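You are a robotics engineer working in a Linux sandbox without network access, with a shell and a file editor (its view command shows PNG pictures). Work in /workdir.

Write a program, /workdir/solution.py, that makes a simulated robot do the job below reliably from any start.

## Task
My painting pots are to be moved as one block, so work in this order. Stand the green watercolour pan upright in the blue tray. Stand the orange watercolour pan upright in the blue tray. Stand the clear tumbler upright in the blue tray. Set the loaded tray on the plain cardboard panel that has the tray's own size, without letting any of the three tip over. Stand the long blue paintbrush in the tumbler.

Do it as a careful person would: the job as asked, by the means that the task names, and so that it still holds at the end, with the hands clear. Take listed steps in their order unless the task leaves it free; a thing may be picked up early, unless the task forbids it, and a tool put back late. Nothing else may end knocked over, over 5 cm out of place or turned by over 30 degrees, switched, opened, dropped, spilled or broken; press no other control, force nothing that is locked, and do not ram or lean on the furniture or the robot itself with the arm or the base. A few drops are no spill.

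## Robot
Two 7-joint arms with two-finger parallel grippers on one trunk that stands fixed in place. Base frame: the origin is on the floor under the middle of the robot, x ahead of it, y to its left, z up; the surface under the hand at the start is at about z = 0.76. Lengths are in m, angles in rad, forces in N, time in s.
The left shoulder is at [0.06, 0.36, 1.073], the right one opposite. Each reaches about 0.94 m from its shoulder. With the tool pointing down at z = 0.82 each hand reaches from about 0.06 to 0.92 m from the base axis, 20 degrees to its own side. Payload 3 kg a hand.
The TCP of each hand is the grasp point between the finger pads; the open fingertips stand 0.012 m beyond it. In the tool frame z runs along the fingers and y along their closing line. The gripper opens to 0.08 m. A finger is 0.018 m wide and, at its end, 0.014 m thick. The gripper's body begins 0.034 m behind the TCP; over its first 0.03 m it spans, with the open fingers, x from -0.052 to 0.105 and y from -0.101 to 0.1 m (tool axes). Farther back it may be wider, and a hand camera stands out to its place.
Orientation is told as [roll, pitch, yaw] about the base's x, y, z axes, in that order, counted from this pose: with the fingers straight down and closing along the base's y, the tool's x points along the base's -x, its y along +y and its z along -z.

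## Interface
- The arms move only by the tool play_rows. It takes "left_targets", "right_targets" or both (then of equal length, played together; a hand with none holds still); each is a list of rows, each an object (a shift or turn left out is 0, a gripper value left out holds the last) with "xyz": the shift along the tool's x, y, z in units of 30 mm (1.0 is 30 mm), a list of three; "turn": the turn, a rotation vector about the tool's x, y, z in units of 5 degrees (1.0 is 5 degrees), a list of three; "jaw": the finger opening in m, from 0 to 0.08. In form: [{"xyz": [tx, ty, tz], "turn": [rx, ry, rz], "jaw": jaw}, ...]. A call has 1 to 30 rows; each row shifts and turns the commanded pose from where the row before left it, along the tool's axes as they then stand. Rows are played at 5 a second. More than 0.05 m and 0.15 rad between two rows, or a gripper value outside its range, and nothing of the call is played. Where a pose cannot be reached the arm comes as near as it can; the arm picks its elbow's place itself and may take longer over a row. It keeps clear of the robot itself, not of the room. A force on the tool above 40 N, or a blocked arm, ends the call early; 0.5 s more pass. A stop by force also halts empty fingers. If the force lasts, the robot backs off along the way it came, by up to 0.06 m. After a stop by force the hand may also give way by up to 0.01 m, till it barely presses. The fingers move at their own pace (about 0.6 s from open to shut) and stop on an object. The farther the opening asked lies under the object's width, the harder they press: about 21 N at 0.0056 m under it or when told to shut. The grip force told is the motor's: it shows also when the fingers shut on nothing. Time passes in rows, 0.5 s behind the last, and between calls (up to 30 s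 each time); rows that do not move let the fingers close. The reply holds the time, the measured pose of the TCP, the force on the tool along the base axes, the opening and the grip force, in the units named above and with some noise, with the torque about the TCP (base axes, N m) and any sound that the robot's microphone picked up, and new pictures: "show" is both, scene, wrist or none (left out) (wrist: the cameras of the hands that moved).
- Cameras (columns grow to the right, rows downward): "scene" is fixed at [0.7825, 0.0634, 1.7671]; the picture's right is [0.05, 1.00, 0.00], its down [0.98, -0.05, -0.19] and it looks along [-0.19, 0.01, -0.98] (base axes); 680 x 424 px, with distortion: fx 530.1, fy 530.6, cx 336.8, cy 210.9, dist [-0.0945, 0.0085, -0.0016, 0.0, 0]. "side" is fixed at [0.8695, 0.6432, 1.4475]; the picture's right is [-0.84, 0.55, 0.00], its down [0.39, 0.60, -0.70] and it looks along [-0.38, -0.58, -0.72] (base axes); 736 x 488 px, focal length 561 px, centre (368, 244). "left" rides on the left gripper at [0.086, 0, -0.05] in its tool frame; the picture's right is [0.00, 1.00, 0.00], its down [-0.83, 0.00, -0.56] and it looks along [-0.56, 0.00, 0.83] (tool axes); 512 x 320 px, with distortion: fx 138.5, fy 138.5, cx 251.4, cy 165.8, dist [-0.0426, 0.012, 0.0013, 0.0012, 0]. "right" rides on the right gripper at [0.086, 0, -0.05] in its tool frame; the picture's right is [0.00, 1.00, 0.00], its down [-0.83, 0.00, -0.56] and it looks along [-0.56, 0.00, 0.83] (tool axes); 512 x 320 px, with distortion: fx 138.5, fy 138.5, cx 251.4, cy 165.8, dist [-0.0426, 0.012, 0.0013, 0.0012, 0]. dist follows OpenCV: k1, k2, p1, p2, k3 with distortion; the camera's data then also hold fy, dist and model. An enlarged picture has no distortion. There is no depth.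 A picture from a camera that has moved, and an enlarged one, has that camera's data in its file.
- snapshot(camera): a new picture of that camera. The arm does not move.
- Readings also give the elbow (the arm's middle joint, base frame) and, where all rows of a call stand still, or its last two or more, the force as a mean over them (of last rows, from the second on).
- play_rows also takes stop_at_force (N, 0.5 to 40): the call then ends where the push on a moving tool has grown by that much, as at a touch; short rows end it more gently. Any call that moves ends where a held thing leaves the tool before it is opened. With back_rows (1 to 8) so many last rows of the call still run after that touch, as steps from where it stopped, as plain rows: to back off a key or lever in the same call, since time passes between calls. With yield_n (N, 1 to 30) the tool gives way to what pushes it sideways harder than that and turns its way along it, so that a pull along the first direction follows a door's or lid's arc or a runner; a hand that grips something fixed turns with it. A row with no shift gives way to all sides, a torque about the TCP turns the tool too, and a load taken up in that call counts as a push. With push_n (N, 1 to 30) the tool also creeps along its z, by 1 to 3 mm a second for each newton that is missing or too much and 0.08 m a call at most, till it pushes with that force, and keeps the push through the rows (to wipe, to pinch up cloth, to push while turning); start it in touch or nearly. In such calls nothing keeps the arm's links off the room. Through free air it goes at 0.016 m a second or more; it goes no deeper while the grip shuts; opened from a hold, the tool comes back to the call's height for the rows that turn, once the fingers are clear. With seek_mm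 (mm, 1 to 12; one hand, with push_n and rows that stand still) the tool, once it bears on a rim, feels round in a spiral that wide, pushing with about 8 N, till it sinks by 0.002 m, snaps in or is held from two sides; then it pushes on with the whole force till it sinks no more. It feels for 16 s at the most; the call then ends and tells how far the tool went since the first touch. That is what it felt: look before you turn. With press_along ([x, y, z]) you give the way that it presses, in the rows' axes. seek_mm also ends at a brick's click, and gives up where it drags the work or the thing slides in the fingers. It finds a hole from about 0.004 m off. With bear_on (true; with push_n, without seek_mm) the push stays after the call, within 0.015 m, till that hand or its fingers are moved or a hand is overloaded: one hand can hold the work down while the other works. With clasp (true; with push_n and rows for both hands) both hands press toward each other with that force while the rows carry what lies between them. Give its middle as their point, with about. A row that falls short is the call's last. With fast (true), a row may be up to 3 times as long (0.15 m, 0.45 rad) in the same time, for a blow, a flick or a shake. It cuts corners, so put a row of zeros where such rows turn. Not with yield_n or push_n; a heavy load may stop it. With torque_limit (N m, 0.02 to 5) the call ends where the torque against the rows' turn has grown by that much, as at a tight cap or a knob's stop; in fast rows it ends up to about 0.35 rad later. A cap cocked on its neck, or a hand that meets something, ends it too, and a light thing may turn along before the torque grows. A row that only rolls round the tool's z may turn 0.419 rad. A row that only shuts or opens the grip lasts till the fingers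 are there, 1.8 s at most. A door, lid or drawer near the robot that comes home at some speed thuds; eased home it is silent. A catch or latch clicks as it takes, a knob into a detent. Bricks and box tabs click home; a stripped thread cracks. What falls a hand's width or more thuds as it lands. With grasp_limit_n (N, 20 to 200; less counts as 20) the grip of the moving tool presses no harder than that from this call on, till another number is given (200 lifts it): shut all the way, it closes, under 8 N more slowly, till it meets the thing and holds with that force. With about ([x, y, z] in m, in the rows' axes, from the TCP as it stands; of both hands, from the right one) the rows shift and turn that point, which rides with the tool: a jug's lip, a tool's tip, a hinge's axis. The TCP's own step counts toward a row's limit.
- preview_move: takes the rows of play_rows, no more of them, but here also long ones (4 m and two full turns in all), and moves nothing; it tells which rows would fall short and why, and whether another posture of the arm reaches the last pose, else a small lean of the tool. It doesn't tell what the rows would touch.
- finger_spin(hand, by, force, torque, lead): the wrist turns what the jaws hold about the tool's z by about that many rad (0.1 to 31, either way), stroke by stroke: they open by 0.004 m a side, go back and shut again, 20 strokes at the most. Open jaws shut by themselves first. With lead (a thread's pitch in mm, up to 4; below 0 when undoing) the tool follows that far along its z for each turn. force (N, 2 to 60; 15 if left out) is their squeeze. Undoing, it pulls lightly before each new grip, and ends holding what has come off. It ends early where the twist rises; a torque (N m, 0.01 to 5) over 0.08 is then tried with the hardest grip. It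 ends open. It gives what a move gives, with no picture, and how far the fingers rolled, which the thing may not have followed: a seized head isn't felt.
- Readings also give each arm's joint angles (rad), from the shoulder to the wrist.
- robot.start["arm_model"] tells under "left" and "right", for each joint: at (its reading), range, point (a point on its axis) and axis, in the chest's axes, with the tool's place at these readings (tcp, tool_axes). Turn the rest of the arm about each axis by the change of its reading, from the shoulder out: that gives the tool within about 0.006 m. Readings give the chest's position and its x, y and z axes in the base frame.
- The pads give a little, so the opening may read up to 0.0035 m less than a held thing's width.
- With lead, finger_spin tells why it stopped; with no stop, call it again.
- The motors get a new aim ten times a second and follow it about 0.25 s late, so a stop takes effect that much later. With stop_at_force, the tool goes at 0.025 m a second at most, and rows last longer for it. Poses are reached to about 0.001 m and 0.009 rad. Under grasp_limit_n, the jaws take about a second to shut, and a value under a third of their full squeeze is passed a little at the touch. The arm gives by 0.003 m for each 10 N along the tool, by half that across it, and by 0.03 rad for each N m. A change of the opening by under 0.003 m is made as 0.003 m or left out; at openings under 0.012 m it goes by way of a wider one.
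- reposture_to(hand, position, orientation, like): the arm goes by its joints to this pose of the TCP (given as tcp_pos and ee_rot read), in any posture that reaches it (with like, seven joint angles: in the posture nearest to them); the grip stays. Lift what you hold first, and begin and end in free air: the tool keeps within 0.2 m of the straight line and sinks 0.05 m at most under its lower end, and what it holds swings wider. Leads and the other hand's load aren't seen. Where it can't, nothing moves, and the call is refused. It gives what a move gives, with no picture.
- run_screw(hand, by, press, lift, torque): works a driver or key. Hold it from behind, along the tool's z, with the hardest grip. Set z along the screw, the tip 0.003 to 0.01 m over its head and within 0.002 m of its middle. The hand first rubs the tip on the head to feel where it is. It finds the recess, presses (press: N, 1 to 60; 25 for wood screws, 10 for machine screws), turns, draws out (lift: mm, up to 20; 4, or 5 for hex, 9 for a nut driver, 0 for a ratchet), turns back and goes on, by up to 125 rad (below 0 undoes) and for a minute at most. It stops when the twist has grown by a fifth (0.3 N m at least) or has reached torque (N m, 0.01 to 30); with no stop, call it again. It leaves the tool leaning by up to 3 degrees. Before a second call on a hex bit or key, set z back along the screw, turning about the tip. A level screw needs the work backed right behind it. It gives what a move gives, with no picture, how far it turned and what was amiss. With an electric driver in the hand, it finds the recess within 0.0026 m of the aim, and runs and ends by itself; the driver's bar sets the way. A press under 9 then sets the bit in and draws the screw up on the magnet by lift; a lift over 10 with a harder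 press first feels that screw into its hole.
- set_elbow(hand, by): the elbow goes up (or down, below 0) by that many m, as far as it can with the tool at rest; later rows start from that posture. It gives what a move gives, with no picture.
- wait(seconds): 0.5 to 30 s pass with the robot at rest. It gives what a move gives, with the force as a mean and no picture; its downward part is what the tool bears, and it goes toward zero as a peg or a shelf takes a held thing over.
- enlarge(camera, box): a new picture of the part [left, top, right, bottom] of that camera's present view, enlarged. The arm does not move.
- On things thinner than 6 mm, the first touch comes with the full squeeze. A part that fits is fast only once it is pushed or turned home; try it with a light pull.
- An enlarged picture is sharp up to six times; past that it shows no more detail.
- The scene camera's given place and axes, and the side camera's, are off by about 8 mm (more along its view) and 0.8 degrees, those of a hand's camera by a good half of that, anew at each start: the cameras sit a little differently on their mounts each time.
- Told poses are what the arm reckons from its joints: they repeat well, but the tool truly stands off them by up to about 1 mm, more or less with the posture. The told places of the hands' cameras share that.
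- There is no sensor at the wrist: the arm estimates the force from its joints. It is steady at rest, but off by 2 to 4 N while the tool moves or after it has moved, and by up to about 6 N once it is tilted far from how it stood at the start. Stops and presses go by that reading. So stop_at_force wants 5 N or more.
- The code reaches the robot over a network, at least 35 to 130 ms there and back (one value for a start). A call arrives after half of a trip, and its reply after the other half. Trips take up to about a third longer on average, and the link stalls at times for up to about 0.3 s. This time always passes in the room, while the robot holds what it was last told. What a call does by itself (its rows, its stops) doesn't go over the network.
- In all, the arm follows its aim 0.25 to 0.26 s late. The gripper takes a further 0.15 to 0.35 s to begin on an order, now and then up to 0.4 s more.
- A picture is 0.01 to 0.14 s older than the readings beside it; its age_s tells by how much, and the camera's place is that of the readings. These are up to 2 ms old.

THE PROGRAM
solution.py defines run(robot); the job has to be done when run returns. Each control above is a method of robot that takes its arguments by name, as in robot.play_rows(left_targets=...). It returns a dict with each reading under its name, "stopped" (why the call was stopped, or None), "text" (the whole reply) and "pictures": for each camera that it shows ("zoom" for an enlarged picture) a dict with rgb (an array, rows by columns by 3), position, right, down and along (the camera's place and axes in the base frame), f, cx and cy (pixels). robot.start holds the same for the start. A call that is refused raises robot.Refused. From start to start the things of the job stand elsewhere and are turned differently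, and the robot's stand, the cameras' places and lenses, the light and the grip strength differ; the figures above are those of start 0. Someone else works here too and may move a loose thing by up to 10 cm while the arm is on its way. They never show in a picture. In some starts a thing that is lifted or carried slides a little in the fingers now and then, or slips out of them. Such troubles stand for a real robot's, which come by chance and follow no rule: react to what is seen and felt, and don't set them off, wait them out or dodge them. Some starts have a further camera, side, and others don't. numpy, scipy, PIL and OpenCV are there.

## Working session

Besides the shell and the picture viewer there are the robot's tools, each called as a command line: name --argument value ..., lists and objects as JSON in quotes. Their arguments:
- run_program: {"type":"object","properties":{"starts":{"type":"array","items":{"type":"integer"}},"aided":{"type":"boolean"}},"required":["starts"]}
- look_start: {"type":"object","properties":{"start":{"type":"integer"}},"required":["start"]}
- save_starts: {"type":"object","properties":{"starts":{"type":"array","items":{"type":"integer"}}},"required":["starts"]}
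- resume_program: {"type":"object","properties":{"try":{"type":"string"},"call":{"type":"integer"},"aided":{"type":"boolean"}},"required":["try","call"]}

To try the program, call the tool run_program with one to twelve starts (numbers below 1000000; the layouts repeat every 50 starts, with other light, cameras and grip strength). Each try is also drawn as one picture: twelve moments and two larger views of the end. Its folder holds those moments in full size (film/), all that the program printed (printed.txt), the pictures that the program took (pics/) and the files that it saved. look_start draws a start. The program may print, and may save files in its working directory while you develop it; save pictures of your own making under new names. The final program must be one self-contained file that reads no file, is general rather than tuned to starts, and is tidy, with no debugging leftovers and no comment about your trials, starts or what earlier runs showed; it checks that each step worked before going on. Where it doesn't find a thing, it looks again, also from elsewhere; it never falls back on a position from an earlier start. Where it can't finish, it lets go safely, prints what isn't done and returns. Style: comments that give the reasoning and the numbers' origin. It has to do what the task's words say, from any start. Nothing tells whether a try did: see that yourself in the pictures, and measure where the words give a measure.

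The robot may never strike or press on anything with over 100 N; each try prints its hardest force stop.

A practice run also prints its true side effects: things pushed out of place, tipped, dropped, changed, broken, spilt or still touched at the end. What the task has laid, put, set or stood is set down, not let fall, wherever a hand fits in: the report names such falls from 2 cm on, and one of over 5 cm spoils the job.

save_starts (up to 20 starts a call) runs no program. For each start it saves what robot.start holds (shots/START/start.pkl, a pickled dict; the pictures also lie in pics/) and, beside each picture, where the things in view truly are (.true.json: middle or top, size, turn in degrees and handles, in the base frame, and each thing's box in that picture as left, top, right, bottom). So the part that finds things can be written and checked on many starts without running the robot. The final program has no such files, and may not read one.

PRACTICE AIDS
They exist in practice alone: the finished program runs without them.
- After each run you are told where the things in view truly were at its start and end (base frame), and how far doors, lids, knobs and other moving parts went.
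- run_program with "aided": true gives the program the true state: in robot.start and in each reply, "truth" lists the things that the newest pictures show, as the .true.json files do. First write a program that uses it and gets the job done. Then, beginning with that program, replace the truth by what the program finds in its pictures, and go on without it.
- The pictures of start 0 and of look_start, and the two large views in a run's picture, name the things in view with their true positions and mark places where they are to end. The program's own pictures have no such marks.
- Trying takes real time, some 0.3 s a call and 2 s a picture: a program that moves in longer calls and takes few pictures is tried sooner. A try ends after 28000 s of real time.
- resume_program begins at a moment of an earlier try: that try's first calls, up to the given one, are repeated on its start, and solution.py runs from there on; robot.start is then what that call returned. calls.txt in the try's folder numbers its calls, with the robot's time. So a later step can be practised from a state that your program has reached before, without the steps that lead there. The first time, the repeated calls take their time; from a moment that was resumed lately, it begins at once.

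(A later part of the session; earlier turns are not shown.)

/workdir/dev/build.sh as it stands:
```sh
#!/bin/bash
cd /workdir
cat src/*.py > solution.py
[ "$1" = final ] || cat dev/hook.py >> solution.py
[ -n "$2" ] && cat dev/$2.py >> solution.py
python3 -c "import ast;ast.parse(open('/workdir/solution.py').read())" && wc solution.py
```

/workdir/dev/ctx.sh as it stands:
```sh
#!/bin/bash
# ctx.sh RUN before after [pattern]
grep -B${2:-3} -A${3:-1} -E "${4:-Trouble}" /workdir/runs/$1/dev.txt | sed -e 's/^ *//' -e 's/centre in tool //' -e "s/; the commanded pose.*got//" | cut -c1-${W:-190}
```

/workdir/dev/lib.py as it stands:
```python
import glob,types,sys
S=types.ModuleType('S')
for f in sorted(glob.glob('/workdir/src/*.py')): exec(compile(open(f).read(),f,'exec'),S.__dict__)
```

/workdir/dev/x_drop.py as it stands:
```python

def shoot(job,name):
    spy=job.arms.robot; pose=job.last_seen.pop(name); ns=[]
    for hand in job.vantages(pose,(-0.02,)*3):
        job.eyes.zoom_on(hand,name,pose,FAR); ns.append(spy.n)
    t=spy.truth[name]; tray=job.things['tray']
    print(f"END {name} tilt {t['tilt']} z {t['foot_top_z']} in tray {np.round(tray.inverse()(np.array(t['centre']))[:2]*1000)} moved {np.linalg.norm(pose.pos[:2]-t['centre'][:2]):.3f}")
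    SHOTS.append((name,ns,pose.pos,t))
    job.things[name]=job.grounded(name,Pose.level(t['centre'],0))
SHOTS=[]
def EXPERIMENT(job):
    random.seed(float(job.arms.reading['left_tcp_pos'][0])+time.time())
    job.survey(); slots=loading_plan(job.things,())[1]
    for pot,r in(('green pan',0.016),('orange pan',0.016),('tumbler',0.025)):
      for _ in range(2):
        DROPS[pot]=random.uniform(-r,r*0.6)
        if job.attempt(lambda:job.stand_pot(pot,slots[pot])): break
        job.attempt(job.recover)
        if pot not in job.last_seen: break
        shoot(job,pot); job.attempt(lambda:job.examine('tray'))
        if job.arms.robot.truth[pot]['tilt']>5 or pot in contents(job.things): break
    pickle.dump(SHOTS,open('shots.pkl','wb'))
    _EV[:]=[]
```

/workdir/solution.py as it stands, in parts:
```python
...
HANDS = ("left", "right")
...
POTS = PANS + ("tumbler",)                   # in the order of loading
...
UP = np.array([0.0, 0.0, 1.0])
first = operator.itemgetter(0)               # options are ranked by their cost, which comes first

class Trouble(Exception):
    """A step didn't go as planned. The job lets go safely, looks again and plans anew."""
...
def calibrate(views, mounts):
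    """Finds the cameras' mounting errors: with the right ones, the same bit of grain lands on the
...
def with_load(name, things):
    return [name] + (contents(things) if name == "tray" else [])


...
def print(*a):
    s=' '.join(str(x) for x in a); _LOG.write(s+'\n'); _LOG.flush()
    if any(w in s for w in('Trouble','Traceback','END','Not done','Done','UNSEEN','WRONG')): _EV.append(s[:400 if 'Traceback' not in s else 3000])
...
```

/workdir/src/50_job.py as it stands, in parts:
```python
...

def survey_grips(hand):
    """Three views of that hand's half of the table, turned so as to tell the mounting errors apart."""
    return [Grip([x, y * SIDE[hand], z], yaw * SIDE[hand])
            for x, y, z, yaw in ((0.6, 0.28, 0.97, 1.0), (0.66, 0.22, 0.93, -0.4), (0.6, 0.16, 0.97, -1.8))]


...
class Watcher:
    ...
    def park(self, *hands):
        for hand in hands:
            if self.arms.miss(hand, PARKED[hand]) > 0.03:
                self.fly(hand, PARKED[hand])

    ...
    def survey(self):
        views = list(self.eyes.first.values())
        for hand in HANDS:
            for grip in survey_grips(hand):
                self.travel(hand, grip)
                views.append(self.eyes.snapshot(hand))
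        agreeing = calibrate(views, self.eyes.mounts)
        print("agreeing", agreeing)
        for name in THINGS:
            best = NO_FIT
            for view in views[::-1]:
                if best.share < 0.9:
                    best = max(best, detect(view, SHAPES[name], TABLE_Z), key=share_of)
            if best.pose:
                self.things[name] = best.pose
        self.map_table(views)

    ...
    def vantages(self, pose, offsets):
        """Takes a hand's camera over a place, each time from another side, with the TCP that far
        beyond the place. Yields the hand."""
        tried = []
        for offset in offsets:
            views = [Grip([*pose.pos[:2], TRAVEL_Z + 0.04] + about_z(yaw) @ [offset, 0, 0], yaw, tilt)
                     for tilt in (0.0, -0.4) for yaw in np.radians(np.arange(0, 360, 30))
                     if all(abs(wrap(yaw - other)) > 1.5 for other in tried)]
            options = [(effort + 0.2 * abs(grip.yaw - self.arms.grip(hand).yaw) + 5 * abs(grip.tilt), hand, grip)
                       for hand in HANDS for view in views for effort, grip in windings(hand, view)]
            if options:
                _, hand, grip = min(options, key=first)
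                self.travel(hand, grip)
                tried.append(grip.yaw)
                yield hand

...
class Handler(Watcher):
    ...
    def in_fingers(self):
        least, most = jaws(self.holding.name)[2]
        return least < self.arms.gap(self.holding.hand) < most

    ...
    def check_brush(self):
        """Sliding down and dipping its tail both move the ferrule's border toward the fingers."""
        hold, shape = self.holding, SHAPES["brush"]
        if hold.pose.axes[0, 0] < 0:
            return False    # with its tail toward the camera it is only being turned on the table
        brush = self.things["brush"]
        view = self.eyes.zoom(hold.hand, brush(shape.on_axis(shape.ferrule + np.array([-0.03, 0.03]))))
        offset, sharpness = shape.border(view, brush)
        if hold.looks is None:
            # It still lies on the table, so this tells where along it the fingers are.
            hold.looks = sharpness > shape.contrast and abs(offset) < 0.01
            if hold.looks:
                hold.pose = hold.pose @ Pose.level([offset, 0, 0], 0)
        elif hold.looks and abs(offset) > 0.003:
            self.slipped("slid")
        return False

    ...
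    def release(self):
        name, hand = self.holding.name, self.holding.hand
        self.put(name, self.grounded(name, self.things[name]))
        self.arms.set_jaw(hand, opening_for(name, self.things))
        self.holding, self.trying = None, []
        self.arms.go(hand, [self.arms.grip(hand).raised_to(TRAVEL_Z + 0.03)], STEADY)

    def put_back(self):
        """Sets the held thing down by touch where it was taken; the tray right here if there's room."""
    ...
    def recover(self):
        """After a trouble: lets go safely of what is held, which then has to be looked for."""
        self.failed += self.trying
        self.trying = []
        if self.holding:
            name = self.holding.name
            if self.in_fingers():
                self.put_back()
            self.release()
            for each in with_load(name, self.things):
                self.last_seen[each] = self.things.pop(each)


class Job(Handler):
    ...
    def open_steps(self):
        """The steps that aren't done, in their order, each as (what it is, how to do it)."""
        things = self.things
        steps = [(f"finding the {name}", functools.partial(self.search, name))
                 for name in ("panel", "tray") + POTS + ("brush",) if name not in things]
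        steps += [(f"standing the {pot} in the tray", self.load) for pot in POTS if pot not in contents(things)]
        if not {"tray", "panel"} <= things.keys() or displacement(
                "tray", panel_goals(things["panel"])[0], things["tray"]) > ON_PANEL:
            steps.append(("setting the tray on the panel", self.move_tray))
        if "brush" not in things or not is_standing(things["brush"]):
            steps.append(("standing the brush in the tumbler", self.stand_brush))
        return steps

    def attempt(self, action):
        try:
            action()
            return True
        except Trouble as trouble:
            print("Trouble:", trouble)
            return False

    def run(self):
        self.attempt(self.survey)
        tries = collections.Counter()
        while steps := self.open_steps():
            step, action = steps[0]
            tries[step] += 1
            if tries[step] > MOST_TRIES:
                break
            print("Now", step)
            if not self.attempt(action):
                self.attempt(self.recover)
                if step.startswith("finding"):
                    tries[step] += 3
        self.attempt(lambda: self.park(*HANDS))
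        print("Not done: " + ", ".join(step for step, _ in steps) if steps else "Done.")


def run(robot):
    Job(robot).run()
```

View /workdir/dev/v.png

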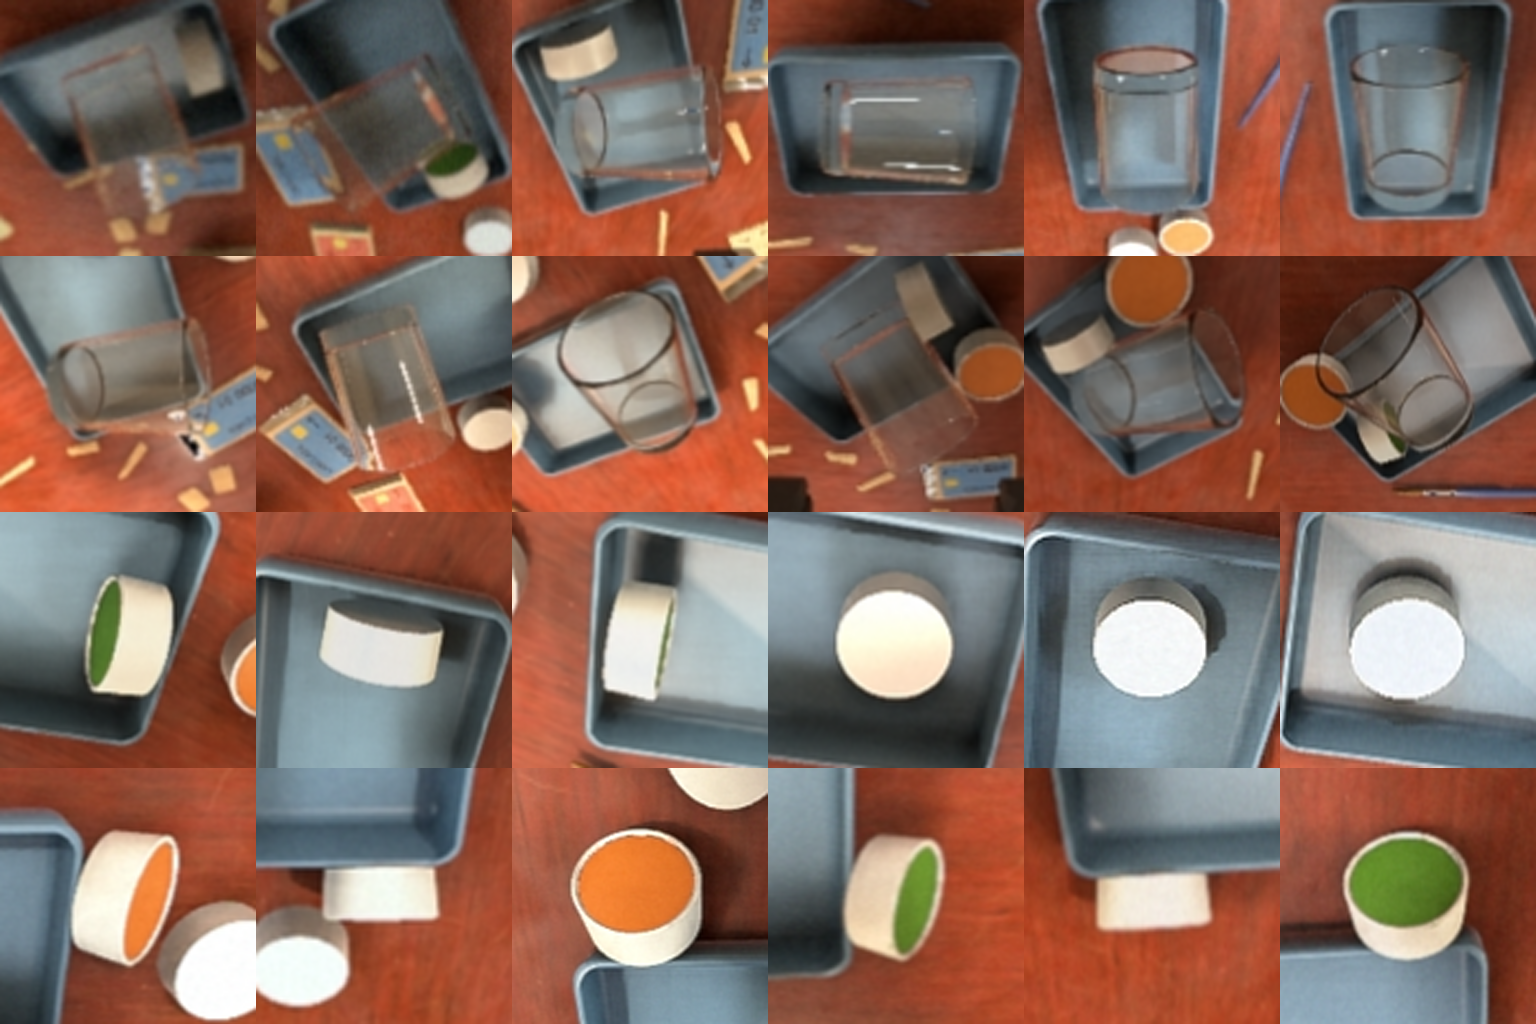

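```bash
cd /workdir; python3 - <<'E'
import re,glob
for p in glob.glob('src/*.py'):
    s=open(p).read()
    s=s.replace('key=first','key=cost_of').replace("first = operator.itemgetter(0)               # options are ranked by their cost, which comes first","cost_of = operator.itemgetter(0)             # options are tuples that begin with their cost")
    open(p,'w').write(s)
p='src/50_job.py'; s=open(p).read()
s=s.replace('''        agreeing = calibrate(views, self.eyes.mounts)
        print("agreeing", agreeing)
''','''        agreeing = calibrate(views, self.eyes.mounts)
        # Of the some 2000 patches of grain that a hand's views share with others, most should agree.
        if min(agreeing[hand] for hand in HANDS) < 300:
            raise Trouble("the cameras don't agree on the table's grain")
''')
s=s.replace('''        things = self.things
        steps = [(f"finding the {name}", functools.partial(self.search, name))
''','''        things = self.things
        steps = [("surveying the table", self.survey)] if self.bare is None else []
        steps += [(f"finding the {name}", functools.partial(self.search, name))
''').replace('''                 for name in ("panel", "tray") + POTS + ("brush",) if name not in things]''','''                  for name in ("panel", "tray") + POTS + ("brush",) if name not in things]''')
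s=s.replace('''        self.attempt(self.survey)
''','')
s=s.replace('''            name = self.holding.name
            if self.in_fingers():
                self.put_back()
            self.release()
            for each in with_load(name, self.things):
                self.last_seen[each] = self.things.pop(each)
''','''            name = self.holding.name
            if self.in_fingers():
                attempt(self.put_back)
            attempt(self.release)
            for each in with_load(name, self.things):
                self.last_seen[each] = self.things.pop(each)
''')
old=s[s.index('    def attempt(self, action):'):s.index('    def run(self):')]
s=s.replace(old,'')
s=s.replace('''def survey_grips(hand):''','''def attempt(action, *arguments):
    """Whether the action went through without trouble."""
    try:
        action(*arguments)
        return True
    except Trouble as trouble:
        print("Trouble:", trouble)
        return False


def survey_grips(hand):''')
s=s.replace('''            if not self.attempt(action):
                self.attempt(self.recover)
''','''            if not attempt(action):
                self.recover()
''').replace("self.attempt(lambda: self.park(*HANDS))","attempt(self.park, *HANDS)")
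s=s.replace("elif hold.looks and abs(offset) > 0.003:\n","elif hold.looks and abs(offset) > 0.0055:\n            # That may be a turn by 10 degrees, which would take the tip near the tumbler's rim.\n")
open(p,'w').write(s)
E
sed -i 's/job.attempt(/attempt(/g' dev/x_drop.py; dev/build.sh dev; grep -n "first" solution.py | cut -c1-130 | head -30
```

```text
 1875 11441 95038 solution.py
4:The program first finds its cameras' mounting errors from the table's grain. It then repeats one
5:cycle: work out from what it has seen which step is the first one not done, plan that step against
163:                first, second = (centre - half - eye) / rays, (centre + half - eye) / rays
164:                enter, leave = np.minimum(first, second).max(-1), np.maximum(first, second).min(-1)
196:def match_grain(first, second, reach):
197:    """Grid cells of patches in the first grain map, and of the same patches in the second."""
198:    (grain_a, bare_a), (grain_b, bare_b) = first, second
929:    """The ways to bring a thing to any of the goal poses with one hand, the best first. The hand
1049:    """Poses on bare table with 0.02 m to spare all round, those near to the thing and the middle first."""
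1122:        for first in range(0, len(rows), 30):
1123:            stopped = self.call("play_rows", **{hand + "_targets": rows[first:first + 30]}, **guard)["stopped"]
1161:        self.first_tool = {hand: arms.tool(hand) for hand in HANDS}
1163:        self.first = {camera: self.view(camera, picture) for camera, picture in pictures.items()}
1180:        whole = self.first[camera]
1182:            points = (self.first_tool[camera] @ self.arms.tool(camera).inverse())(points)
1266:        views = list(self.eyes.first.values())
1397:        """Ever more pictures of the table: first the fixed cameras', in enlarged parts, then the hands'."""
1424:        self.looks = None    # how the hand's camera saw it at first; only changes from that count
1590:        # A false stop, by the force reading's drift, in the first part is made up by the second.
1716:        """Sets a thing on a free spot of the table: of the first few from which the job can go on, the best."""
```

run_program --starts '[100,101,102,103,104,105,106,107,108,109,110,111]' --aided true

```text
start 100: the program ran to its end; ended at 245 s after 143 calls; force stops 0; side effects: none; picture: runs/017_start100/film.png
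truly, at the start (base frame, m): green watercolour pan middle [0.74, 0.35, 0.769], turned -90.0 degrees; parts tray top [0.714, 0.1, 0.764], turned -6.0 degrees; orange watercolour pan middle [0.567, 0.357, 0.769], turned -170.0 degrees; tumbler middle [0.765, -0.034, 0.802], turned -17.0 degrees; parts tray middle [0.714, 0.1, 0.775], turned -6.0 degrees; cardboard panel top [0.624, -0.259, 0.763], turned 46.0 degrees; art brush middle [0.577, 0.16, 0.765], turned 80.0 degrees; water glass top [0.765, -0.034, 0.772], turned -17.0 degrees; cardboard panel middle [0.624, -0.259, 0.761], turned 46.0 degrees; cardboard cash card middle [0.85, 0.335, 0.761], turned -95.0 degrees; cardboard cash card middle [0.865, 0.225, 0.761], turned -82.0 degrees; glue rod middle [0.877, -0.245, 0.763], turned -92.0 degrees; cardboard trimming middle [0.835, 0.105, 0.761], turned -102.0 degrees; cardboard strip middle [0.855, 0.44, 0.761], turned -2.0 degrees; short craft stick middle [0.905, -0.165, 0.761], turned 0.0 degrees; glue rod middle [0.879, -0.27, 0.763], turned -89.0 degrees
truly, at the end (base frame, m): green watercolour pan middle [0.627, -0.223, 0.776], turned 148.0 degrees; parts tray top [0.624, -0.258, 0.767], turned -134.0 degrees; orange watercolour pan middle [0.643, -0.267, 0.776], turned 68.0 degrees; tumbler middle [0.588, -0.275, 0.809], turned -164.0 degrees; parts tray middle [0.624, -0.258, 0.778], turned -134.0 degrees; cardboard panel top [0.624, -0.259, 0.763], turned 46.0 degrees; art brush middle [0.626, -0.281, 0.873], turned -13.0 degrees; water glass top [0.588, -0.275, 0.779], turned -164.0 degrees; cardboard panel middle [0.624, -0.259, 0.761], turned 46.0 degrees
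truly, parts that move: springy stick end turns from 0 (shut) to 12 (open) degrees: -0 at the start, -0 to -0 on the way, -0 at the end; front note roller turns from 0 (shut) to 360 (open) degrees: 0 at the start, 0 to 0 on the way, 0 at the end; confirm push button slides from 0 (shut) to 2 (open) mm: -0 at the start, -0 to -0 on the way, -0 at the end; glue gun switch slides from 0 (shut) to 7 (open) mm: -0 at the start, -0 to -0 on the way, -0 at the end
Done.
END calls 143 pics 63 clock 245.1 cpu 49

start 101: the program ran to its end; ended at 225 s after 139 calls; force stops 0; side effects: none; picture: runs/017_start101/film.png
truly, at the start (base frame, m): green watercolour pan middle [0.568, 0.445, 0.769], turned -9.0 degrees; parts tray top [0.687, 0.17, 0.764], turned 15.0 degrees; orange watercolour pan middle [0.647, 0.335, 0.769], turned -180.0 degrees; tumbler middle [0.717, -0.099, 0.802], turned 45.0 degrees; parts tray middle [0.687, 0.17, 0.775], turned 15.0 degrees; cardboard panel top [0.586, -0.175, 0.763], turned 93.0 degrees; art brush middle [0.532, 0.188, 0.765], turned -79.0 degrees; water glass top [0.717, -0.099, 0.772], turned 45.0 degrees; cardboard panel middle [0.586, -0.175, 0.761], turned 93.0 degrees; cardboard trimming middle [0.778, -0.02, 0.761], turned -82.0 degrees; cardboard cash card middle [0.8, 0.285, 0.761], turned -95.0 degrees; cardboard strip middle [0.805, 0.39, 0.761], turned -2.0 degrees; cardboard trimming middle [0.785, 0.055, 0.761], turned -102.0 degrees; card banknote middle [0.805, 0.505, 0.76], turned -86.0 degrees; cardboard cash card middle [0.815, 0.175, 0.761], turned -82.0 degrees; cardboard trimming middle [0.82, 0.085, 0.761], turned -55.0 degrees
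truly, at the end (base frame, m): green watercolour pan middle [0.608, -0.146, 0.776], turned 73.0 degrees; parts tray top [0.587, -0.175, 0.767], turned 93.0 degrees; orange watercolour pan middle [0.566, -0.168, 0.776], turned -99.0 degrees; tumbler middle [0.602, -0.21, 0.809], turned 126.0 degrees; parts tray middle [0.587, -0.175, 0.778], turned 93.0 degrees; cardboard panel top [0.586, -0.175, 0.763], turned 93.0 degrees; art brush middle [0.608, -0.248, 0.873], turned -79.0 degrees; water glass top [0.602, -0.21, 0.779], turned 126.0 degrees
truly, parts that move: front note roller turns from 0 (shut) to 360 (open) degrees: 0 at the start, 0 to 0 on the way, 0 at the end; springy stick end turns from 0 (shut) to 12 (open) degrees: -0 at the start, -0 to -0 on the way, -0 at the end
Done.
END calls 139 pics 63 clock 225.5 cpu 38

start 102: the program ran to its end; ended at 225 s after 140 calls; force stops 0; side effects: none; picture: runs/017_start102/film.png
truly, at the start (base frame, m): green watercolour pan middle [0.608, 0.443, 0.769], turned 91.0 degrees; parts tray top [0.716, 0.164, 0.764], turned -94.0 degrees; orange watercolour pan middle [0.545, 0.368, 0.769], turned 10.0 degrees; tumbler middle [0.723, 0.018, 0.802], turned 120.0 degrees; parts tray middle [0.716, 0.164, 0.775], turned -94.0 degrees; cardboard panel top [0.65, -0.17, 0.763], turned 54.0 degrees; art brush middle [0.555, 0.122, 0.765], turned -68.0 degrees; water glass top [0.723, 0.018, 0.772], turned 120.0 degrees; cardboard panel middle [0.65, -0.17, 0.761], turned 54.0 degrees; cardboard trimming middle [0.778, 0.03, 0.761], turned -82.0 degrees; short craft stick middle [0.855, -0.165, 0.761], turned 0.0 degrees; glue rod middle [0.827, -0.245, 0.763], turned -92.0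 degrees; short bamboo peg middle [0.85, -0.195, 0.762], turned -8.0 degrees; springy stick end middle [0.869, -0.165, 0.761], turned to -0.0 degrees (shut 0.0, open 12.0); glue rod middle [0.829, -0.27, 0.763], turned -89.0 degrees; cardboard trimming middle [0.785, 0.105, 0.761], turned -102.0 degrees
truly, at the end (base frame, m): green watercolour pan middle [0.676, -0.13, 0.776], turned 60.0 degrees; parts tray top [0.65, -0.17, 0.767], turned -127.0 degrees; orange watercolour pan middle [0.671, -0.179, 0.776], turned -21.0 degrees; tumbler middle [0.618, -0.194, 0.809], turned 89.0 degrees; parts tray middle [0.65, -0.17, 0.778], turned -127.0 degrees; cardboard panel top [0.65, -0.17, 0.763], turned 54.0 degrees; art brush middle [0.63, -0.231, 0.873], turned -74.0 degrees; water glass top [0.618, -0.194, 0.779], turned 89.0 degrees
truly, parts that move: springy stick end turns from 0 (shut) to 12 (open) degrees: -0 at the start, -0 to -0 on the way, -0 at the end; front note roller turns from 0 (shut) to 360 (open) degrees: 0 at the start, 0 to 0 on the way, 0 at the end
Done.
END calls 140 pics 61 clock 225.0 cpu 35

start 103: the program ran to its end; ended at 227 s after 140 calls; force stops 0; side effects: none; picture: runs/017_start103/film.png
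truly, at the start (base frame, m): green watercolour pan middle [0.676, 0.422, 0.769], turned 1.0 degrees; parts tray top [0.669, 0.19, 0.764], turned 20.0 degrees; orange watercolour pan middle [0.527, 0.479, 0.769], turned 1.0 degrees; tumbler middle [0.672, -0.024, 0.802], turned -147.0 degrees; parts tray middle [0.669, 0.19, 0.775], turned 20.0 degrees; cardboard panel top [0.648, -0.179, 0.763], turned -78.0 degrees; art brush middle [0.557, 0.132, 0.765], turned -88.0 degrees; water glass top [0.672, -0.024, 0.772], turned -147.0 degrees; cardboard panel middle [0.648, -0.179, 0.761], turned -78.0 degrees; cardboard strip middle [0.805, 0.44, 0.761], turned -2.0 degrees; cardboard trimming middle [0.778, 0.03, 0.761], turned -82.0 degrees; cardboard cash card middle [0.8, 0.335, 0.761], turned -95.0 degrees; card banknote middle [0.805, 0.555, 0.76], turned -86.0 degrees; cardboard trimming middle [0.785, 0.105, 0.761], turned -102.0 degrees; short craft stick middle [0.855, -0.165, 0.761], turned 0.0 degrees; cardboard cash card middle [0.815, 0.225, 0.761], turned -82.0 degrees
truly, at the end (base frame, m): green watercolour pan middle [0.645, -0.134, 0.776], turned -102.0 degrees; parts tray top [0.649, -0.18, 0.767], turned -78.0 degrees; orange watercolour pan middle [0.626, -0.179, 0.776], turned -102.0 degrees; tumbler middle [0.668, -0.215, 0.809], turned 110.0 degrees; parts tray middle [0.649, -0.18, 0.778], turned -78.0 degrees; cardboard panel top [0.648, -0.179, 0.763], turned -78.0 degrees; art brush middle [0.681, -0.251, 0.873], turned -72.0 degrees; water glass top [0.668, -0.215, 0.779], turned 110.0 degrees
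truly, parts that move: springy stick end turns from 0 (shut) to 12 (open) degrees: -0 at the start, -0 to -0 on the way, -0 at the end; note flap turns from 0 (shut) to 140 (open) degrees: -0 at the start, -0 to -0 on the way, -0 at the end
Done.
END calls 140 pics 61 clock 227.2 cpu 30

start 104: the program ran to its end; ended at 237 s after 156 calls; force stops 0; side effects: none; picture: runs/017_start104/film.png
truly, at the start (base frame, m): green watercolour pan middle [0.552, 0.403, 0.769], turned 86.0 degrees; parts tray top [0.619, 0.069, 0.764], turned 152.0 degrees; orange watercolour pan middle [0.52, 0.2, 0.769], turned -96.0 degrees; tumbler middle [0.673, -0.113, 0.802], turned 39.0 degrees; parts tray middle [0.619, 0.069, 0.775], turned 152.0 degrees; cardboard panel top [0.566, -0.341, 0.763], turned -66.0 degrees; art brush middle [0.5, 0.0, 0.765], turned -90.0 degrees; water glass top [0.673, -0.113, 0.772], turned 39.0 degrees; cardboard panel middle [0.566, -0.341, 0.761], turned -66.0 degrees; short craft stick middle [0.805, -0.265, 0.761], turned 0.0 degrees; short bamboo peg middle [0.8, -0.295, 0.762], turned -8.0 degrees; glue rod middle [0.777, -0.345, 0.763], turned -92.0 degrees; springy stick end middle [0.819, -0.265, 0.761], turned to -0.0 degrees (shut 0.0, open 12.0); glue rod middle [0.779, -0.37, 0.763], turned -89.0 degrees; cardboard trimming middle [0.728, -0.07, 0.761], turned -82.0 degrees; cardboard strip middle [0.755, 0.34, 0.761], turned -2.0 degrees
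truly, at the end (base frame, m): green watercolour pan middle [0.581, -0.384, 0.776], turned 44.0 degrees; parts tray top [0.566, -0.34, 0.767], turned 114.0 degrees; orange watercolour pan middle [0.588, -0.337, 0.776], turned -138.0 degrees; tumbler middle [0.539, -0.314, 0.809], turned -4.0 degrees; parts tray middle [0.566, -0.34, 0.778], turned 114.0 degrees; cardboard panel top [0.566, -0.341, 0.763], turned -66.0 degrees; art brush middle [0.54, -0.352, 0.873], turned -87.0 degrees; water glass top [0.539, -0.314, 0.779], turned -4.0 degrees; cardboard panel middle [0.566, -0.341, 0.761], turned -66.0 degrees
truly, parts that move: springy stick end turns from 0 (shut) to 12 (open) degrees: -0 at the start, -0 to -0 on the way, -0 at the end; front note roller turns from 0 (shut) to 360 (open) degrees: 0 at the start, 0 to 0 on the way, 0 at the end; note flap turns from 0 (shut) to 140 (open) degrees: -0 at the start, -0 to -0 on the way, -0 at the end; confirm push button slides from 0 (shut) to 2 (open) mm: -0 at the start, -0 to -0 on the way, -0 at the end
Trouble: the right hand didn't get where it was sent (stopped in row 2 (right hand): the force on the tool cha
Done.
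END calls 156 pics 69 clock 237.3 cpu 29

start 105: the program ran to its end; ended at 294 s after 189 calls; force stops 0; side effects: none; picture: runs/017_start105/film.png
truly, at the start (base frame, m): green watercolour pan middle [0.759, 0.135, 0.769], turned 1.0 degrees; parts tray top [0.74, 0.05, 0.764], turned 0.0 degrees; orange watercolour pan middle [0.614, 0.356, 0.769], turned 95.0 degrees; tumbler middle [0.735, -0.32, 0.802], turned -5.0 degrees; parts tray middle [0.74, 0.05, 0.775], turned 0.0 degrees; cardboard panel top [0.667, -0.463, 0.763], turned 25.0 degrees; art brush middle [0.599, -0.019, 0.765], turned -70.0 degrees; water glass top [0.735, -0.32, 0.772], turned -5.0 degrees; cardboard panel middle [0.667, -0.463, 0.761], turned 25.0 degrees; cardboard cash card middle [0.85, 0.235, 0.761], turned -95.0 degrees
truly, at the end (base frame, m): green watercolour pan middle [0.682, -0.431, 0.776], turned -154.0 degrees; parts tray top [0.666, -0.463, 0.767], turned -154.0 degrees; orange watercolour pan middle [0.682, -0.479, 0.776], turned -54.0 degrees; tumbler middle [0.627, -0.471, 0.809], turned 176.0 degrees; parts tray middle [0.666, -0.463, 0.778], turned -154.0 degrees; cardboard panel top [0.667, -0.463, 0.763], turned 25.0 degrees; art brush middle [0.632, -0.51, 0.872], turned -80.0 degrees; water glass top [0.627, -0.471, 0.779], turned 176.0 degrees; cardboard panel middle [0.667, -0.463, 0.761], turned 25.0 degrees
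truly, parts that move: springy stick end turns from 0 (shut) to 12 (open) degrees: -0 at the start, -0 to -0 on the way, -0 at the end; front note roller turns from 0 (shut) to 360 (open) degrees: 0 at the start, 0 to 0 on the way, 0 at the end; glue gun trigger slides from 0 (shut) to 9 (open) mm: -0 at the start, -0 to -0 on the way, -0 at the end
Trouble: the orange pan isn't where it should be
Trouble: the brush has slid
      [176] UNSEEN SLIDE brush [-0.4  0.4  0.2] tilt 17
      [178] UNSEEN SLIDE brush [-0.6 -0.1  0.4] tilt 17
Done.
END calls 189 pics 89 clock 294.0 cpu 44

start 106: the program ran to its end; ended at 238 s after 142 calls; force stops 0; side effects: none; picture: runs/017_start106/film.png
truly, at the start (base frame, m): green watercolour pan middle [0.629, 0.383, 0.769], turned -96.0 degrees; parts tray top [0.692, 0.128, 0.764], turned 109.0 degrees; orange watercolour pan middle [0.51, 0.282, 0.769], turned 93.0 degrees; tumbler middle [0.635, -0.022, 0.802], turned 12.0 degrees; parts tray middle [0.692, 0.128, 0.775], turned 109.0 degrees; cardboard panel top [0.567, -0.302, 0.763], turned -114.0 degrees; art brush middle [0.523, 0.095, 0.765], turned -111.0 degrees; water glass top [0.635, -0.022, 0.772], turned 12.0 degrees; cardboard panel middle [0.567, -0.302, 0.761], turned -114.0 degrees; short craft stick middle [0.855, -0.215, 0.761], turned 0.0 degrees; glue rod middle [0.827, -0.295, 0.763], turned -92.0 degrees; short bamboo peg middle [0.85, -0.245, 0.762], turned -8.0 degrees; glue rod middle [0.829, -0.32, 0.763], turned -89.0 degrees; springy stick end middle [0.869, -0.215, 0.761], turned to -0.0 degrees (shut 0.0, open 12.0); cardboard trimming middle [0.778, -0.02, 0.761], turned -82.0 degrees; confirm key middle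 [0.89, -0.071, 0.761], turned -61.0 degrees
truly, at the end (base frame, m): green watercolour pan middle [0.55, -0.286, 0.776], turned 42.0 degrees; parts tray top [0.568, -0.3, 0.767], turned -114.0 degrees; orange watercolour pan middle [0.589, -0.259, 0.776], turned -128.0 degrees; tumbler middle [0.563, -0.339, 0.809], turned 150.0 degrees; parts tray middle [0.568, -0.3, 0.778], turned -114.0 degrees; cardboard panel top [0.567, -0.302, 0.763], turned -114.0 degrees; art brush middle [0.551, -0.376, 0.873], turned -107.0 degrees; water glass top [0.563, -0.339, 0.779], turned 150.0 degrees; cardboard panel middle [0.567, -0.302, 0.761], turned -114.0 degrees
truly, parts that move: springy stick end turns from 0 (shut) to 12 (open) degrees: -0 at the start, -0 to -0 on the way, -0 at the end; front note roller turns from 0 (shut) to 360 (open) degrees: 0 at the start, 0 to 0 on the way, 0 at the end; note flap turns from 0 (shut) to 140 (open) degrees: -0 at the start, -0 to -0 on the way, -0 at the end; glue gun switch slides from 0 (shut) to 7 (open) mm: -0 at the start, -0 to -0 on the way, -0 at the end
Done.
END calls 142 pics 63 clock 238.1 cpu 37

start 107: the program ran to its end; ended at 257 s after 151 calls; force stops 0; side effects: none; picture: runs/017_start107/film.png
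truly, at the start (base frame, m): green watercolour pan middle [0.693, 0.298, 0.769], turned 101.0 degrees; parts tray top [0.544, 0.147, 0.764], turned 14.0 degrees; orange watercolour pan middle [0.53, 0.33, 0.769], turned -90.0 degrees; tumbler middle [0.632, -0.164, 0.802], turned -179.0 degrees; parts tray middle [0.544, 0.147, 0.775], turned 14.0 degrees; cardboard panel top [0.611, -0.326, 0.763], turned -175.0 degrees; art brush middle [0.48, -0.072, 0.765], turned -63.0 degrees; water glass top [0.632, -0.164, 0.772], turned -179.0 degrees; cardboard panel middle [0.611, -0.326, 0.761], turned -175.0 degrees; glue rod middle [0.779, -0.27, 0.763], turned -89.0 degrees; glue rod middle [0.777, -0.245, 0.763], turned -92.0 degrees; sanding block middle [0.745, -0.42, 0.775], turned -88.0 degrees; glue rod middle [0.877, -0.366, 0.844], turned 86.0 degrees; cardboard cash card middle [0.75, 0.335, 0.761], turned -95.0 degrees; short bamboo peg middle [0.8, -0.195, 0.762], turned -8.0 degrees; short craft stick middle [0.805, -0.165, 0.761], turned 0.0 degrees
truly, at the end (base frame, m): green watercolour pan middle [0.658, -0.326, 0.776], turned 95.0 degrees; parts tray top [0.61, -0.326, 0.767], turned 5.0 degrees; orange watercolour pan middle [0.616, -0.307, 0.776], turned -95.0 degrees; tumbler middle [0.575, -0.343, 0.809], turned 174.0 degrees; parts tray middle [0.61, -0.326, 0.778], turned 5.0 degrees; cardboard panel top [0.611, -0.326, 0.763], turned -175.0 degrees; art brush middle [0.596, -0.375, 0.873], turned -57.0 degrees; water glass top [0.575, -0.343, 0.779], turned 174.0 degrees; cardboard panel middle [0.611, -0.326, 0.761], turned -175.0 degrees
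truly, parts that move: springy stick end turns from 0 (shut) to 12 (open) degrees: -0 at the start, -0 to -0 on the way, -0 at the end; front note roller turns from 0 (shut) to 360 (open) degrees: 0 at the start, 0 to 0 on the way, 0 at the end; glue gun trigger slides from 0 (shut) to 9 (open) mm: -0 at the start, -0 to -0 on the way, -0 at the end
Trouble (small slide noted) orange pan
Done.
END calls 151 pics 68 clock 256.6 cpu 29

start 108: the program ran to its end; ended at 233 s after 146 calls; force stops 0; side effects: none; picture: runs/017_start108/film.png
truly, at the start (base frame, m): green watercolour pan middle [0.69, 0.189, 0.769], turned -177.0 degrees; parts tray top [0.597, 0.068, 0.764], turned 75.0 degrees; orange watercolour pan middle [0.572, 0.366, 0.769], turned 3.0 degrees; tumbler middle [0.678, -0.098, 0.802], turned -100.0 degrees; parts tray middle [0.597, 0.068, 0.775], turned 75.0 degrees; cardboard panel top [0.56, -0.518, 0.763], turned -26.0 degrees; art brush middle [0.5, 0.0, 0.765], turned -90.0 degrees; water glass top [0.678, -0.098, 0.772], turned -100.0 degrees; cardboard trimming middle [0.728, -0.07, 0.761], turned -82.0 degrees; short craft stick middle [0.805, -0.265, 0.761], turned 0.0 degrees; cardboard cash card middle [0.75, 0.235, 0.761], turned -95.0 degrees; glue rod middle [0.777, -0.345, 0.763], turned -92.0 degrees; short bamboo peg middle [0.8, -0.295, 0.762], turned -8.0 degrees; glue rod middle [0.779, -0.37, 0.763], turned -89.0 degrees; cardboard panel middle [0.56, -0.518, 0.761], turned -26.0 degrees; cardboard strip middle [0.755, 0.34, 0.761], turned -2.0 degrees
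truly, at the end (base frame, m): green watercolour pan middle [0.603, -0.533, 0.776], turned 87.0 degrees; parts tray top [0.559, -0.518, 0.767], turned -26.0 degrees; orange watercolour pan middle [0.555, -0.541, 0.776], turned -94.0 degrees; tumbler middle [0.53, -0.491, 0.809], turned 163.0 degrees; parts tray middle [0.559, -0.518, 0.778], turned -26.0 degrees; cardboard panel top [0.56, -0.518, 0.763], turned -26.0 degrees; art brush middle [0.526, -0.53, 0.873], turned -94.0 degrees; water glass top [0.53, -0.491, 0.779], turned 163.0 degrees; cardboard panel middle [0.56, -0.518, 0.761], turned -26.0 degrees
truly, parts that move: front note roller turns from 0 (shut) to 360 (open) degrees: 0 at the start, 0 to 0 on the way, 0 at the end; confirm push button slides from 0 (shut) to 2 (open) mm: -0 at the start, -0 to -0 on the way, -0 at the end; springy stick end turns from 0 (shut) to 12 (open) degrees: -0 at the start, -0 to -0 on the way, -0 at the end; glue gun trigger slides from 0 (shut) to 9 (open) mm: -0 at the start, -0 to -0 on the way, -0 at the end
Done.
END calls 146 pics 67 clock 232.6 cpu 35

start 109: the program ran to its end; ended at 349 s after 212 calls; force stops 0; side effects: trimming was pushed out of place; picture: runs/017_start109/film.png
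truly, at the start (base frame, m): green watercolour pan middle [0.582, 0.517, 0.769], turned -93.0 degrees; parts tray top [0.686, 0.187, 0.764], turned 124.0 degrees; orange watercolour pan middle [0.689, 0.414, 0.769], turned 92.0 degrees; tumbler middle [0.747, -0.049, 0.802], turned -123.0 degrees; parts tray middle [0.686, 0.187, 0.775], turned 124.0 degrees; cardboard panel top [0.688, -0.287, 0.763], turned 96.0 degrees; art brush middle [0.547, -0.054, 0.765], turned 60.0 degrees; water glass top [0.747, -0.049, 0.772], turned -123.0 degrees; cardboard panel middle [0.688, -0.287, 0.761], turned 96.0 degrees; cardboard cash card middle [0.8, 0.335, 0.761], turned -95.0 degrees; cardboard trimming middle [0.778, 0.03, 0.761], turned -82.0 degrees; short craft stick middle [0.855, -0.165, 0.761], turned 0.0 degrees; glue rod middle [0.827, -0.245, 0.763], turned -92.0 degrees; cardboard cash card middle [0.815, 0.225, 0.761], turned -82.0 degrees; cardboard strip middle [0.805, 0.44, 0.761], turned -2.0 degrees; glue rod middle [0.829, -0.27, 0.763], turned -89.0 degrees
truly, at the end (base frame, m): green watercolour pan middle [0.687, -0.331, 0.776], turned -106.0 degrees; parts tray top [0.687, -0.288, 0.767], turned 96.0 degrees; orange watercolour pan middle [0.706, -0.291, 0.776], turned 80.0 degrees; tumbler middle [0.673, -0.251, 0.809], turned -124.0 degrees; parts tray middle [0.687, -0.288, 0.778], turned 96.0 degrees; cardboard panel top [0.688, -0.287, 0.763], turned 96.0 degrees; art brush middle [0.711, -0.246, 0.873], turned 6.0 degrees; water glass top [0.673, -0.251, 0.779], turned -124.0 degrees
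truly, parts that move: springy stick end turns from 0 (shut) to 12 (open) degrees: -0 at the start, -0 to -0 on the way, -0 at the end; front note roller turns from 0 (shut) to 360 (open) degrees: 0 at the start, 0 to 0 on the way, 0 at the end; confirm push button slides from 0 (shut) to 2 (open) mm: -0 at the start, -0 to -0 on the way, -0 at the end; note flap turns from 0 (shut) to 140 (open) degrees: -0 at the start, -0 to -0 on the way, -0 at the end; glue gun trigger slides from 0 (shut) to 9 (open) mm: -0 at the start, -0 to -0 on the way, -0 at the end
Trouble: the green pan has slid far
Trouble: the tumbler has slid out of sight
Trouble: the tray has slid far
Trouble (small slide noted) tray
Done.
END calls 212 pics 90 clock 349.3 cpu 44

start 110: the program ran to its end; ended at 231 s after 140 calls; force stops 0; side effects: none; picture: runs/017_start110/film.png
truly, at the start (base frame, m): green watercolour pan middle [0.667, 0.186, 0.769], turned 171.0 degrees; parts tray top [0.644, -0.009, 0.764], turned -78.0 degrees; orange watercolour pan middle [0.58, 0.23, 0.769], turned -90.0 degrees; tumbler middle [0.726, -0.155, 0.802], turned -103.0 degrees; parts tray middle [0.644, -0.009, 0.775], turned -78.0 degrees; cardboard panel top [0.595, -0.451, 0.763], turned 111.0 degrees; art brush middle [0.628, 0.118, 0.765], turned 13.0 degrees; water glass top [0.726, -0.155, 0.772], turned -103.0 degrees; cardboard panel middle [0.595, -0.451, 0.761], turned 111.0 degrees; glue rod middle [0.827, -0.345, 0.763], turned -92.0 degrees; short craft stick middle [0.855, -0.265, 0.761], turned 0.0 degrees; glue rod middle [0.829, -0.37, 0.763], turned -89.0 degrees; short bamboo peg middle [0.85, -0.295, 0.762], turned -8.0 degrees; cardboard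 trimming middle [0.778, -0.07, 0.761], turned -82.0 degrees; springy stick end middle [0.869, -0.265, 0.761], turned to -0.0 degrees (shut 0.0, open 12.0); cardboard cash card middle [0.8, 0.235, 0.761], turned -95.0 degrees
truly, at the end (base frame, m): green watercolour pan middle [0.607, -0.496, 0.776], turned 173.0 degrees; parts tray top [0.594, -0.451, 0.767], turned -70.0 degrees; orange watercolour pan middle [0.617, -0.449, 0.776], turned -88.0 degrees; tumbler middle [0.571, -0.421, 0.809], turned -101.0 degrees; parts tray middle [0.594, -0.451, 0.778], turned -70.0 degrees; cardboard panel top [0.595, -0.451, 0.763], turned 111.0 degrees; art brush middle [0.562, -0.458, 0.873], turned -103.0 degrees; water glass top [0.571, -0.421, 0.779], turned -101.0 degrees; cardboard panel middle [0.595, -0.451, 0.761], turned 111.0 degrees
truly, parts that move: springy stick end turns from 0 (shut) to 12 (open) degrees: -0 at the start, -0 to -0 on the way, -0 at the end; front note roller turns from 0 (shut) to 360 (open) degrees: 0 at the start, 0 to 0 on the way, 0 at the end; glue gun switch slides from 0 (shut) to 7 (open) mm: -0 at the start, -0 to -0 on the way, -0 at the end
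      [128] UNSEEN SLIDE brush [-0.1  0.6 -3.3] tilt 7
      [131] UNSEEN SLIDE brush [ 0.1 -1.2 -1.7] tilt 7
      [134] UNSEEN SLIDE brush [-0.3 -1.  -1. ] tilt 7
Done.
END calls 140 pics 62 clock 231.5 cpu 39

start 111: the program ran to its end; ended at 229 s after 139 calls; force stops 0; side effects: none; picture: runs/017_start111/film.png
truly, at the start (base frame, m): green watercolour pan middle [0.533, 0.369, 0.769], turned -86.0 degrees; parts tray top [0.603, 0.115, 0.764], turned -173.0 degrees; orange watercolour pan middle [0.58, 0.253, 0.769], turned -88.0 degrees; tumbler middle [0.482, -0.135, 0.802], turned 137.0 degrees; parts tray middle [0.603, 0.115, 0.775], turned -173.0 degrees; cardboard panel top [0.594, -0.411, 0.763], turned -22.0 degrees; art brush middle [0.568, -0.037, 0.765], turned 11.0 degrees; water glass top [0.482, -0.135, 0.772], turned 137.0 degrees; cardboard trimming middle [0.728, -0.02, 0.761], turned -82.0 degrees; cardboard panel middle [0.594, -0.411, 0.761], turned -22.0 degrees; cardboard cash card middle [0.75, 0.285, 0.761], turned -95.0 degrees; short craft stick middle [0.805, -0.215, 0.761], turned 0.0 degrees; glue rod middle [0.777, -0.295, 0.763], turned -92.0 degrees; short bamboo peg middle [0.8, -0.245, 0.762], turned -8.0 degrees; cardboard strip middle [0.755, 0.39, 0.761], turned -2.0 degrees; glue rod middle [0.779, -0.32, 0.763], turned -89.0 degrees
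truly, at the end (base frame, m): green watercolour pan middle [0.637, -0.431, 0.776], turned -120.0 degrees; parts tray top [0.595, -0.411, 0.767], turned 158.0 degrees; orange watercolour pan middle [0.609, -0.394, 0.776], turned -122.0 degrees; tumbler middle [0.556, -0.41, 0.809], turned 102.0 degrees; parts tray middle [0.595, -0.411, 0.778], turned 158.0 degrees; cardboard panel top [0.594, -0.411, 0.763], turned -22.0 degrees; art brush middle [0.535, -0.442, 0.873], turned -121.0 degrees; water glass top [0.556, -0.41, 0.779], turned 102.0 degrees; cardboard panel middle [0.594, -0.411, 0.761], turned -22.0 degrees
truly, parts that move: confirm push button slides from 0 (shut) to 2 (open) mm: -0 at the start, -0 to -0 on the way, -0 at the end; springy stick end turns from 0 (shut) to 12 (open) degrees: -0 at the start, -0 to -0 on the way, -0 at the end; glue gun trigger slides from 0 (shut) to 9 (open) mm: -0 at the start, -0 to -0 on the way, -0 at the end
Done.
END calls 139 pics 62 clock 229.2 cpu 41
```

```bash
cd /workdir; W=150 dev/ctx.sh 017_start109 4 5 "Trouble" | grep -v "look \|Now"; echo == 104; W=230 dev/ctx.sh 017_start104 5 0; echo == 105; W=150 dev/ctx.sh 017_start105 3 2; python3 - <<'E'
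import sys; sys.path.insert(0,'/workdir/dev')
from view import *
E
ls runs/017_start109/film | head -20
```

```text
[28] t=80.3 take green pan left cost 1.7 yaw -1.26,0.00->-1.19,0.00 gap 0.0425
[30] held green pan: [-1.1 -1.  18.8] yaw -91.0 tilt 3 z [0.788, 0.809]
[30] truth tumbler: [0.747, -0.049, 0.802] -123.0 -> [0.747, -0.053, 0.802] -120.0 tilt 0
[30] truth tray: [0.686, 0.187, 0.775] 124.0 -> [0.725, 0.05, 0.775] 108.0 tilt 0
Trouble: the green pan has slid far
[32] t=93.9 STOPPED: stopped in row 6 (left hand): the held thing left the tool; the commanded pose is now the measured one {'left_tcp_pos': [0.5888, 
[34] t=97.0 release 
[36] truth green pan: [0.709, 0.146, 0.798] -91.0 -> [0.612, 0.486, 0.769] -96.0 tilt 0
--
[96] held tumbler: [-1.5  0.2 24.1] yaw -120.0 tilt 0 z [0.76, 0.845]
[98] held tumbler: [-0.  -0.5 48.1] yaw -115.0 tilt 1 z [0.777, 0.863]
Trouble: the tumbler has slid out of sight
[99] t=198.6 STOPPED: stopped in row 3 (right hand): the force on the tool changed by as much as was asked {'right_tcp_pos': [0.7474, -0.0533, 0.8508]
[101] t=201.1 release 
[103] truth tumbler: [0.748, -0.053, 0.82] -115.0 -> [0.748, -0.053, 0.802] -115.0 tilt 0
--
[137] held tray: [ 3.9 48.7  9.1] yaw 108.0 tilt 0 z [0.76, 0.79]
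[141] held tray: [-4.4 48.3 24.7] yaw 109.0 tilt 0 z [0.76, 0.79]
Trouble: the tray has slid far
[144] t=250.9 release 
--
[172] truth green pan: [0.711, -0.169, 0.789] -100.0 -> [0.688, -0.331, 0.791] -106.0 tilt 4
[172] truth orange pan: [0.725, -0.127, 0.789] 87.0 -> [0.706, -0.29, 0.788] 81.0 tilt 4
[172] truth tumbler: [0.688, -0.091, 0.823] -117.0 -> [0.673, -0.249, 0.819] -123.0 tilt 4
[172] held tray: [ 1.2 48.7  9.5] yaw 97.0 tilt 4 z [0.77, 0.811]
Trouble (small slide noted) tray
[172] t=294.0 follow slid=True at [ 0.64  -0.298  0.798] gap 0.0028
[174] held tray: [ 1.5 48.1  9.7] yaw 96.0 tilt 1 z [0.775, 0.808]
[174] t=295.3 follow slid=False at [ 0.641 -0.299  0.799] gap 0.0028
[179] t=301.7 release 
[180] truth green pan: [0.688, -0.331, 0.789] -106.0 -> [0.687, -0.331, 0.776] -106.0 tilt 0
== 104
Now setting the tray on the panel
[86] t=146.9 look right panel True err [0.2 0.3] 0.1deg
[88] t=151.0 look right tray True err [0.4 0.4] 0.1deg
[91] t=154.1 STOPPED: stopped in row 4 (right hand): the force on the tool changed by as much as was asked {'right_tcp_pos': [0.6026, 0.0243, 0.8566], 'right_wrist_force': [2.2, -0.6, 3.6], 'right_finger_gap': 0.0139, 'right_grip_
[92] t=155.3 STOPPED: stopped in row 2 (right hand): the force on the tool changed by as much as was asked {'right_tcp_pos': [0.603, 0.0244, 0.8554], 'right_wrist_force': [-0.2, 0.1, 1.5], 'right_finger_gap': 0.0139, 'right_grip_f
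Trouble: the right hand didn't get where it was sent (stopped in row 2 (right hand): the force on the tool changed by as much as was asked)
== 105
[44] truth orange pan: [0.614, 0.356, 0.769] 95.0 -> [0.62, 0.264, 0.769] 100.0 tilt 0
[47] MISS orange pan reach 0.12
[47] t=107.6 look left orange pan False 
Trouble: the orange pan isn't where it should be
Now finding the orange pan
[50] MISS orange pan reach 0.12
--
[156] t=245.8 follow slid=False at [ 0.604 -0.032  0.799] gap 0.0077
[156] t=245.8 take brush right cost 0.0 yaw 1.92,0.00->1.83,1.13 gap 0.0077
[159] held brush: [-13.4   0.7  13.3] yaw -74.0 tilt 75 z [0.868, 1.088]
Trouble: the brush has slid
[160] t=256.3 STOPPED: stopped in row 18 (right hand): the held thing left the tool; the commanded pose is now the measured one {'right_tcp_pos': [0.6
[160] SOUND heard: thud
00_0s.png
01_22s.png
02_71s.png
03_85s.png
04_108s.png
05_132s.png
06_159s.png
07_193s.png
08_234s.png
09_260s.png
10_312s.png
11_349s.png
```

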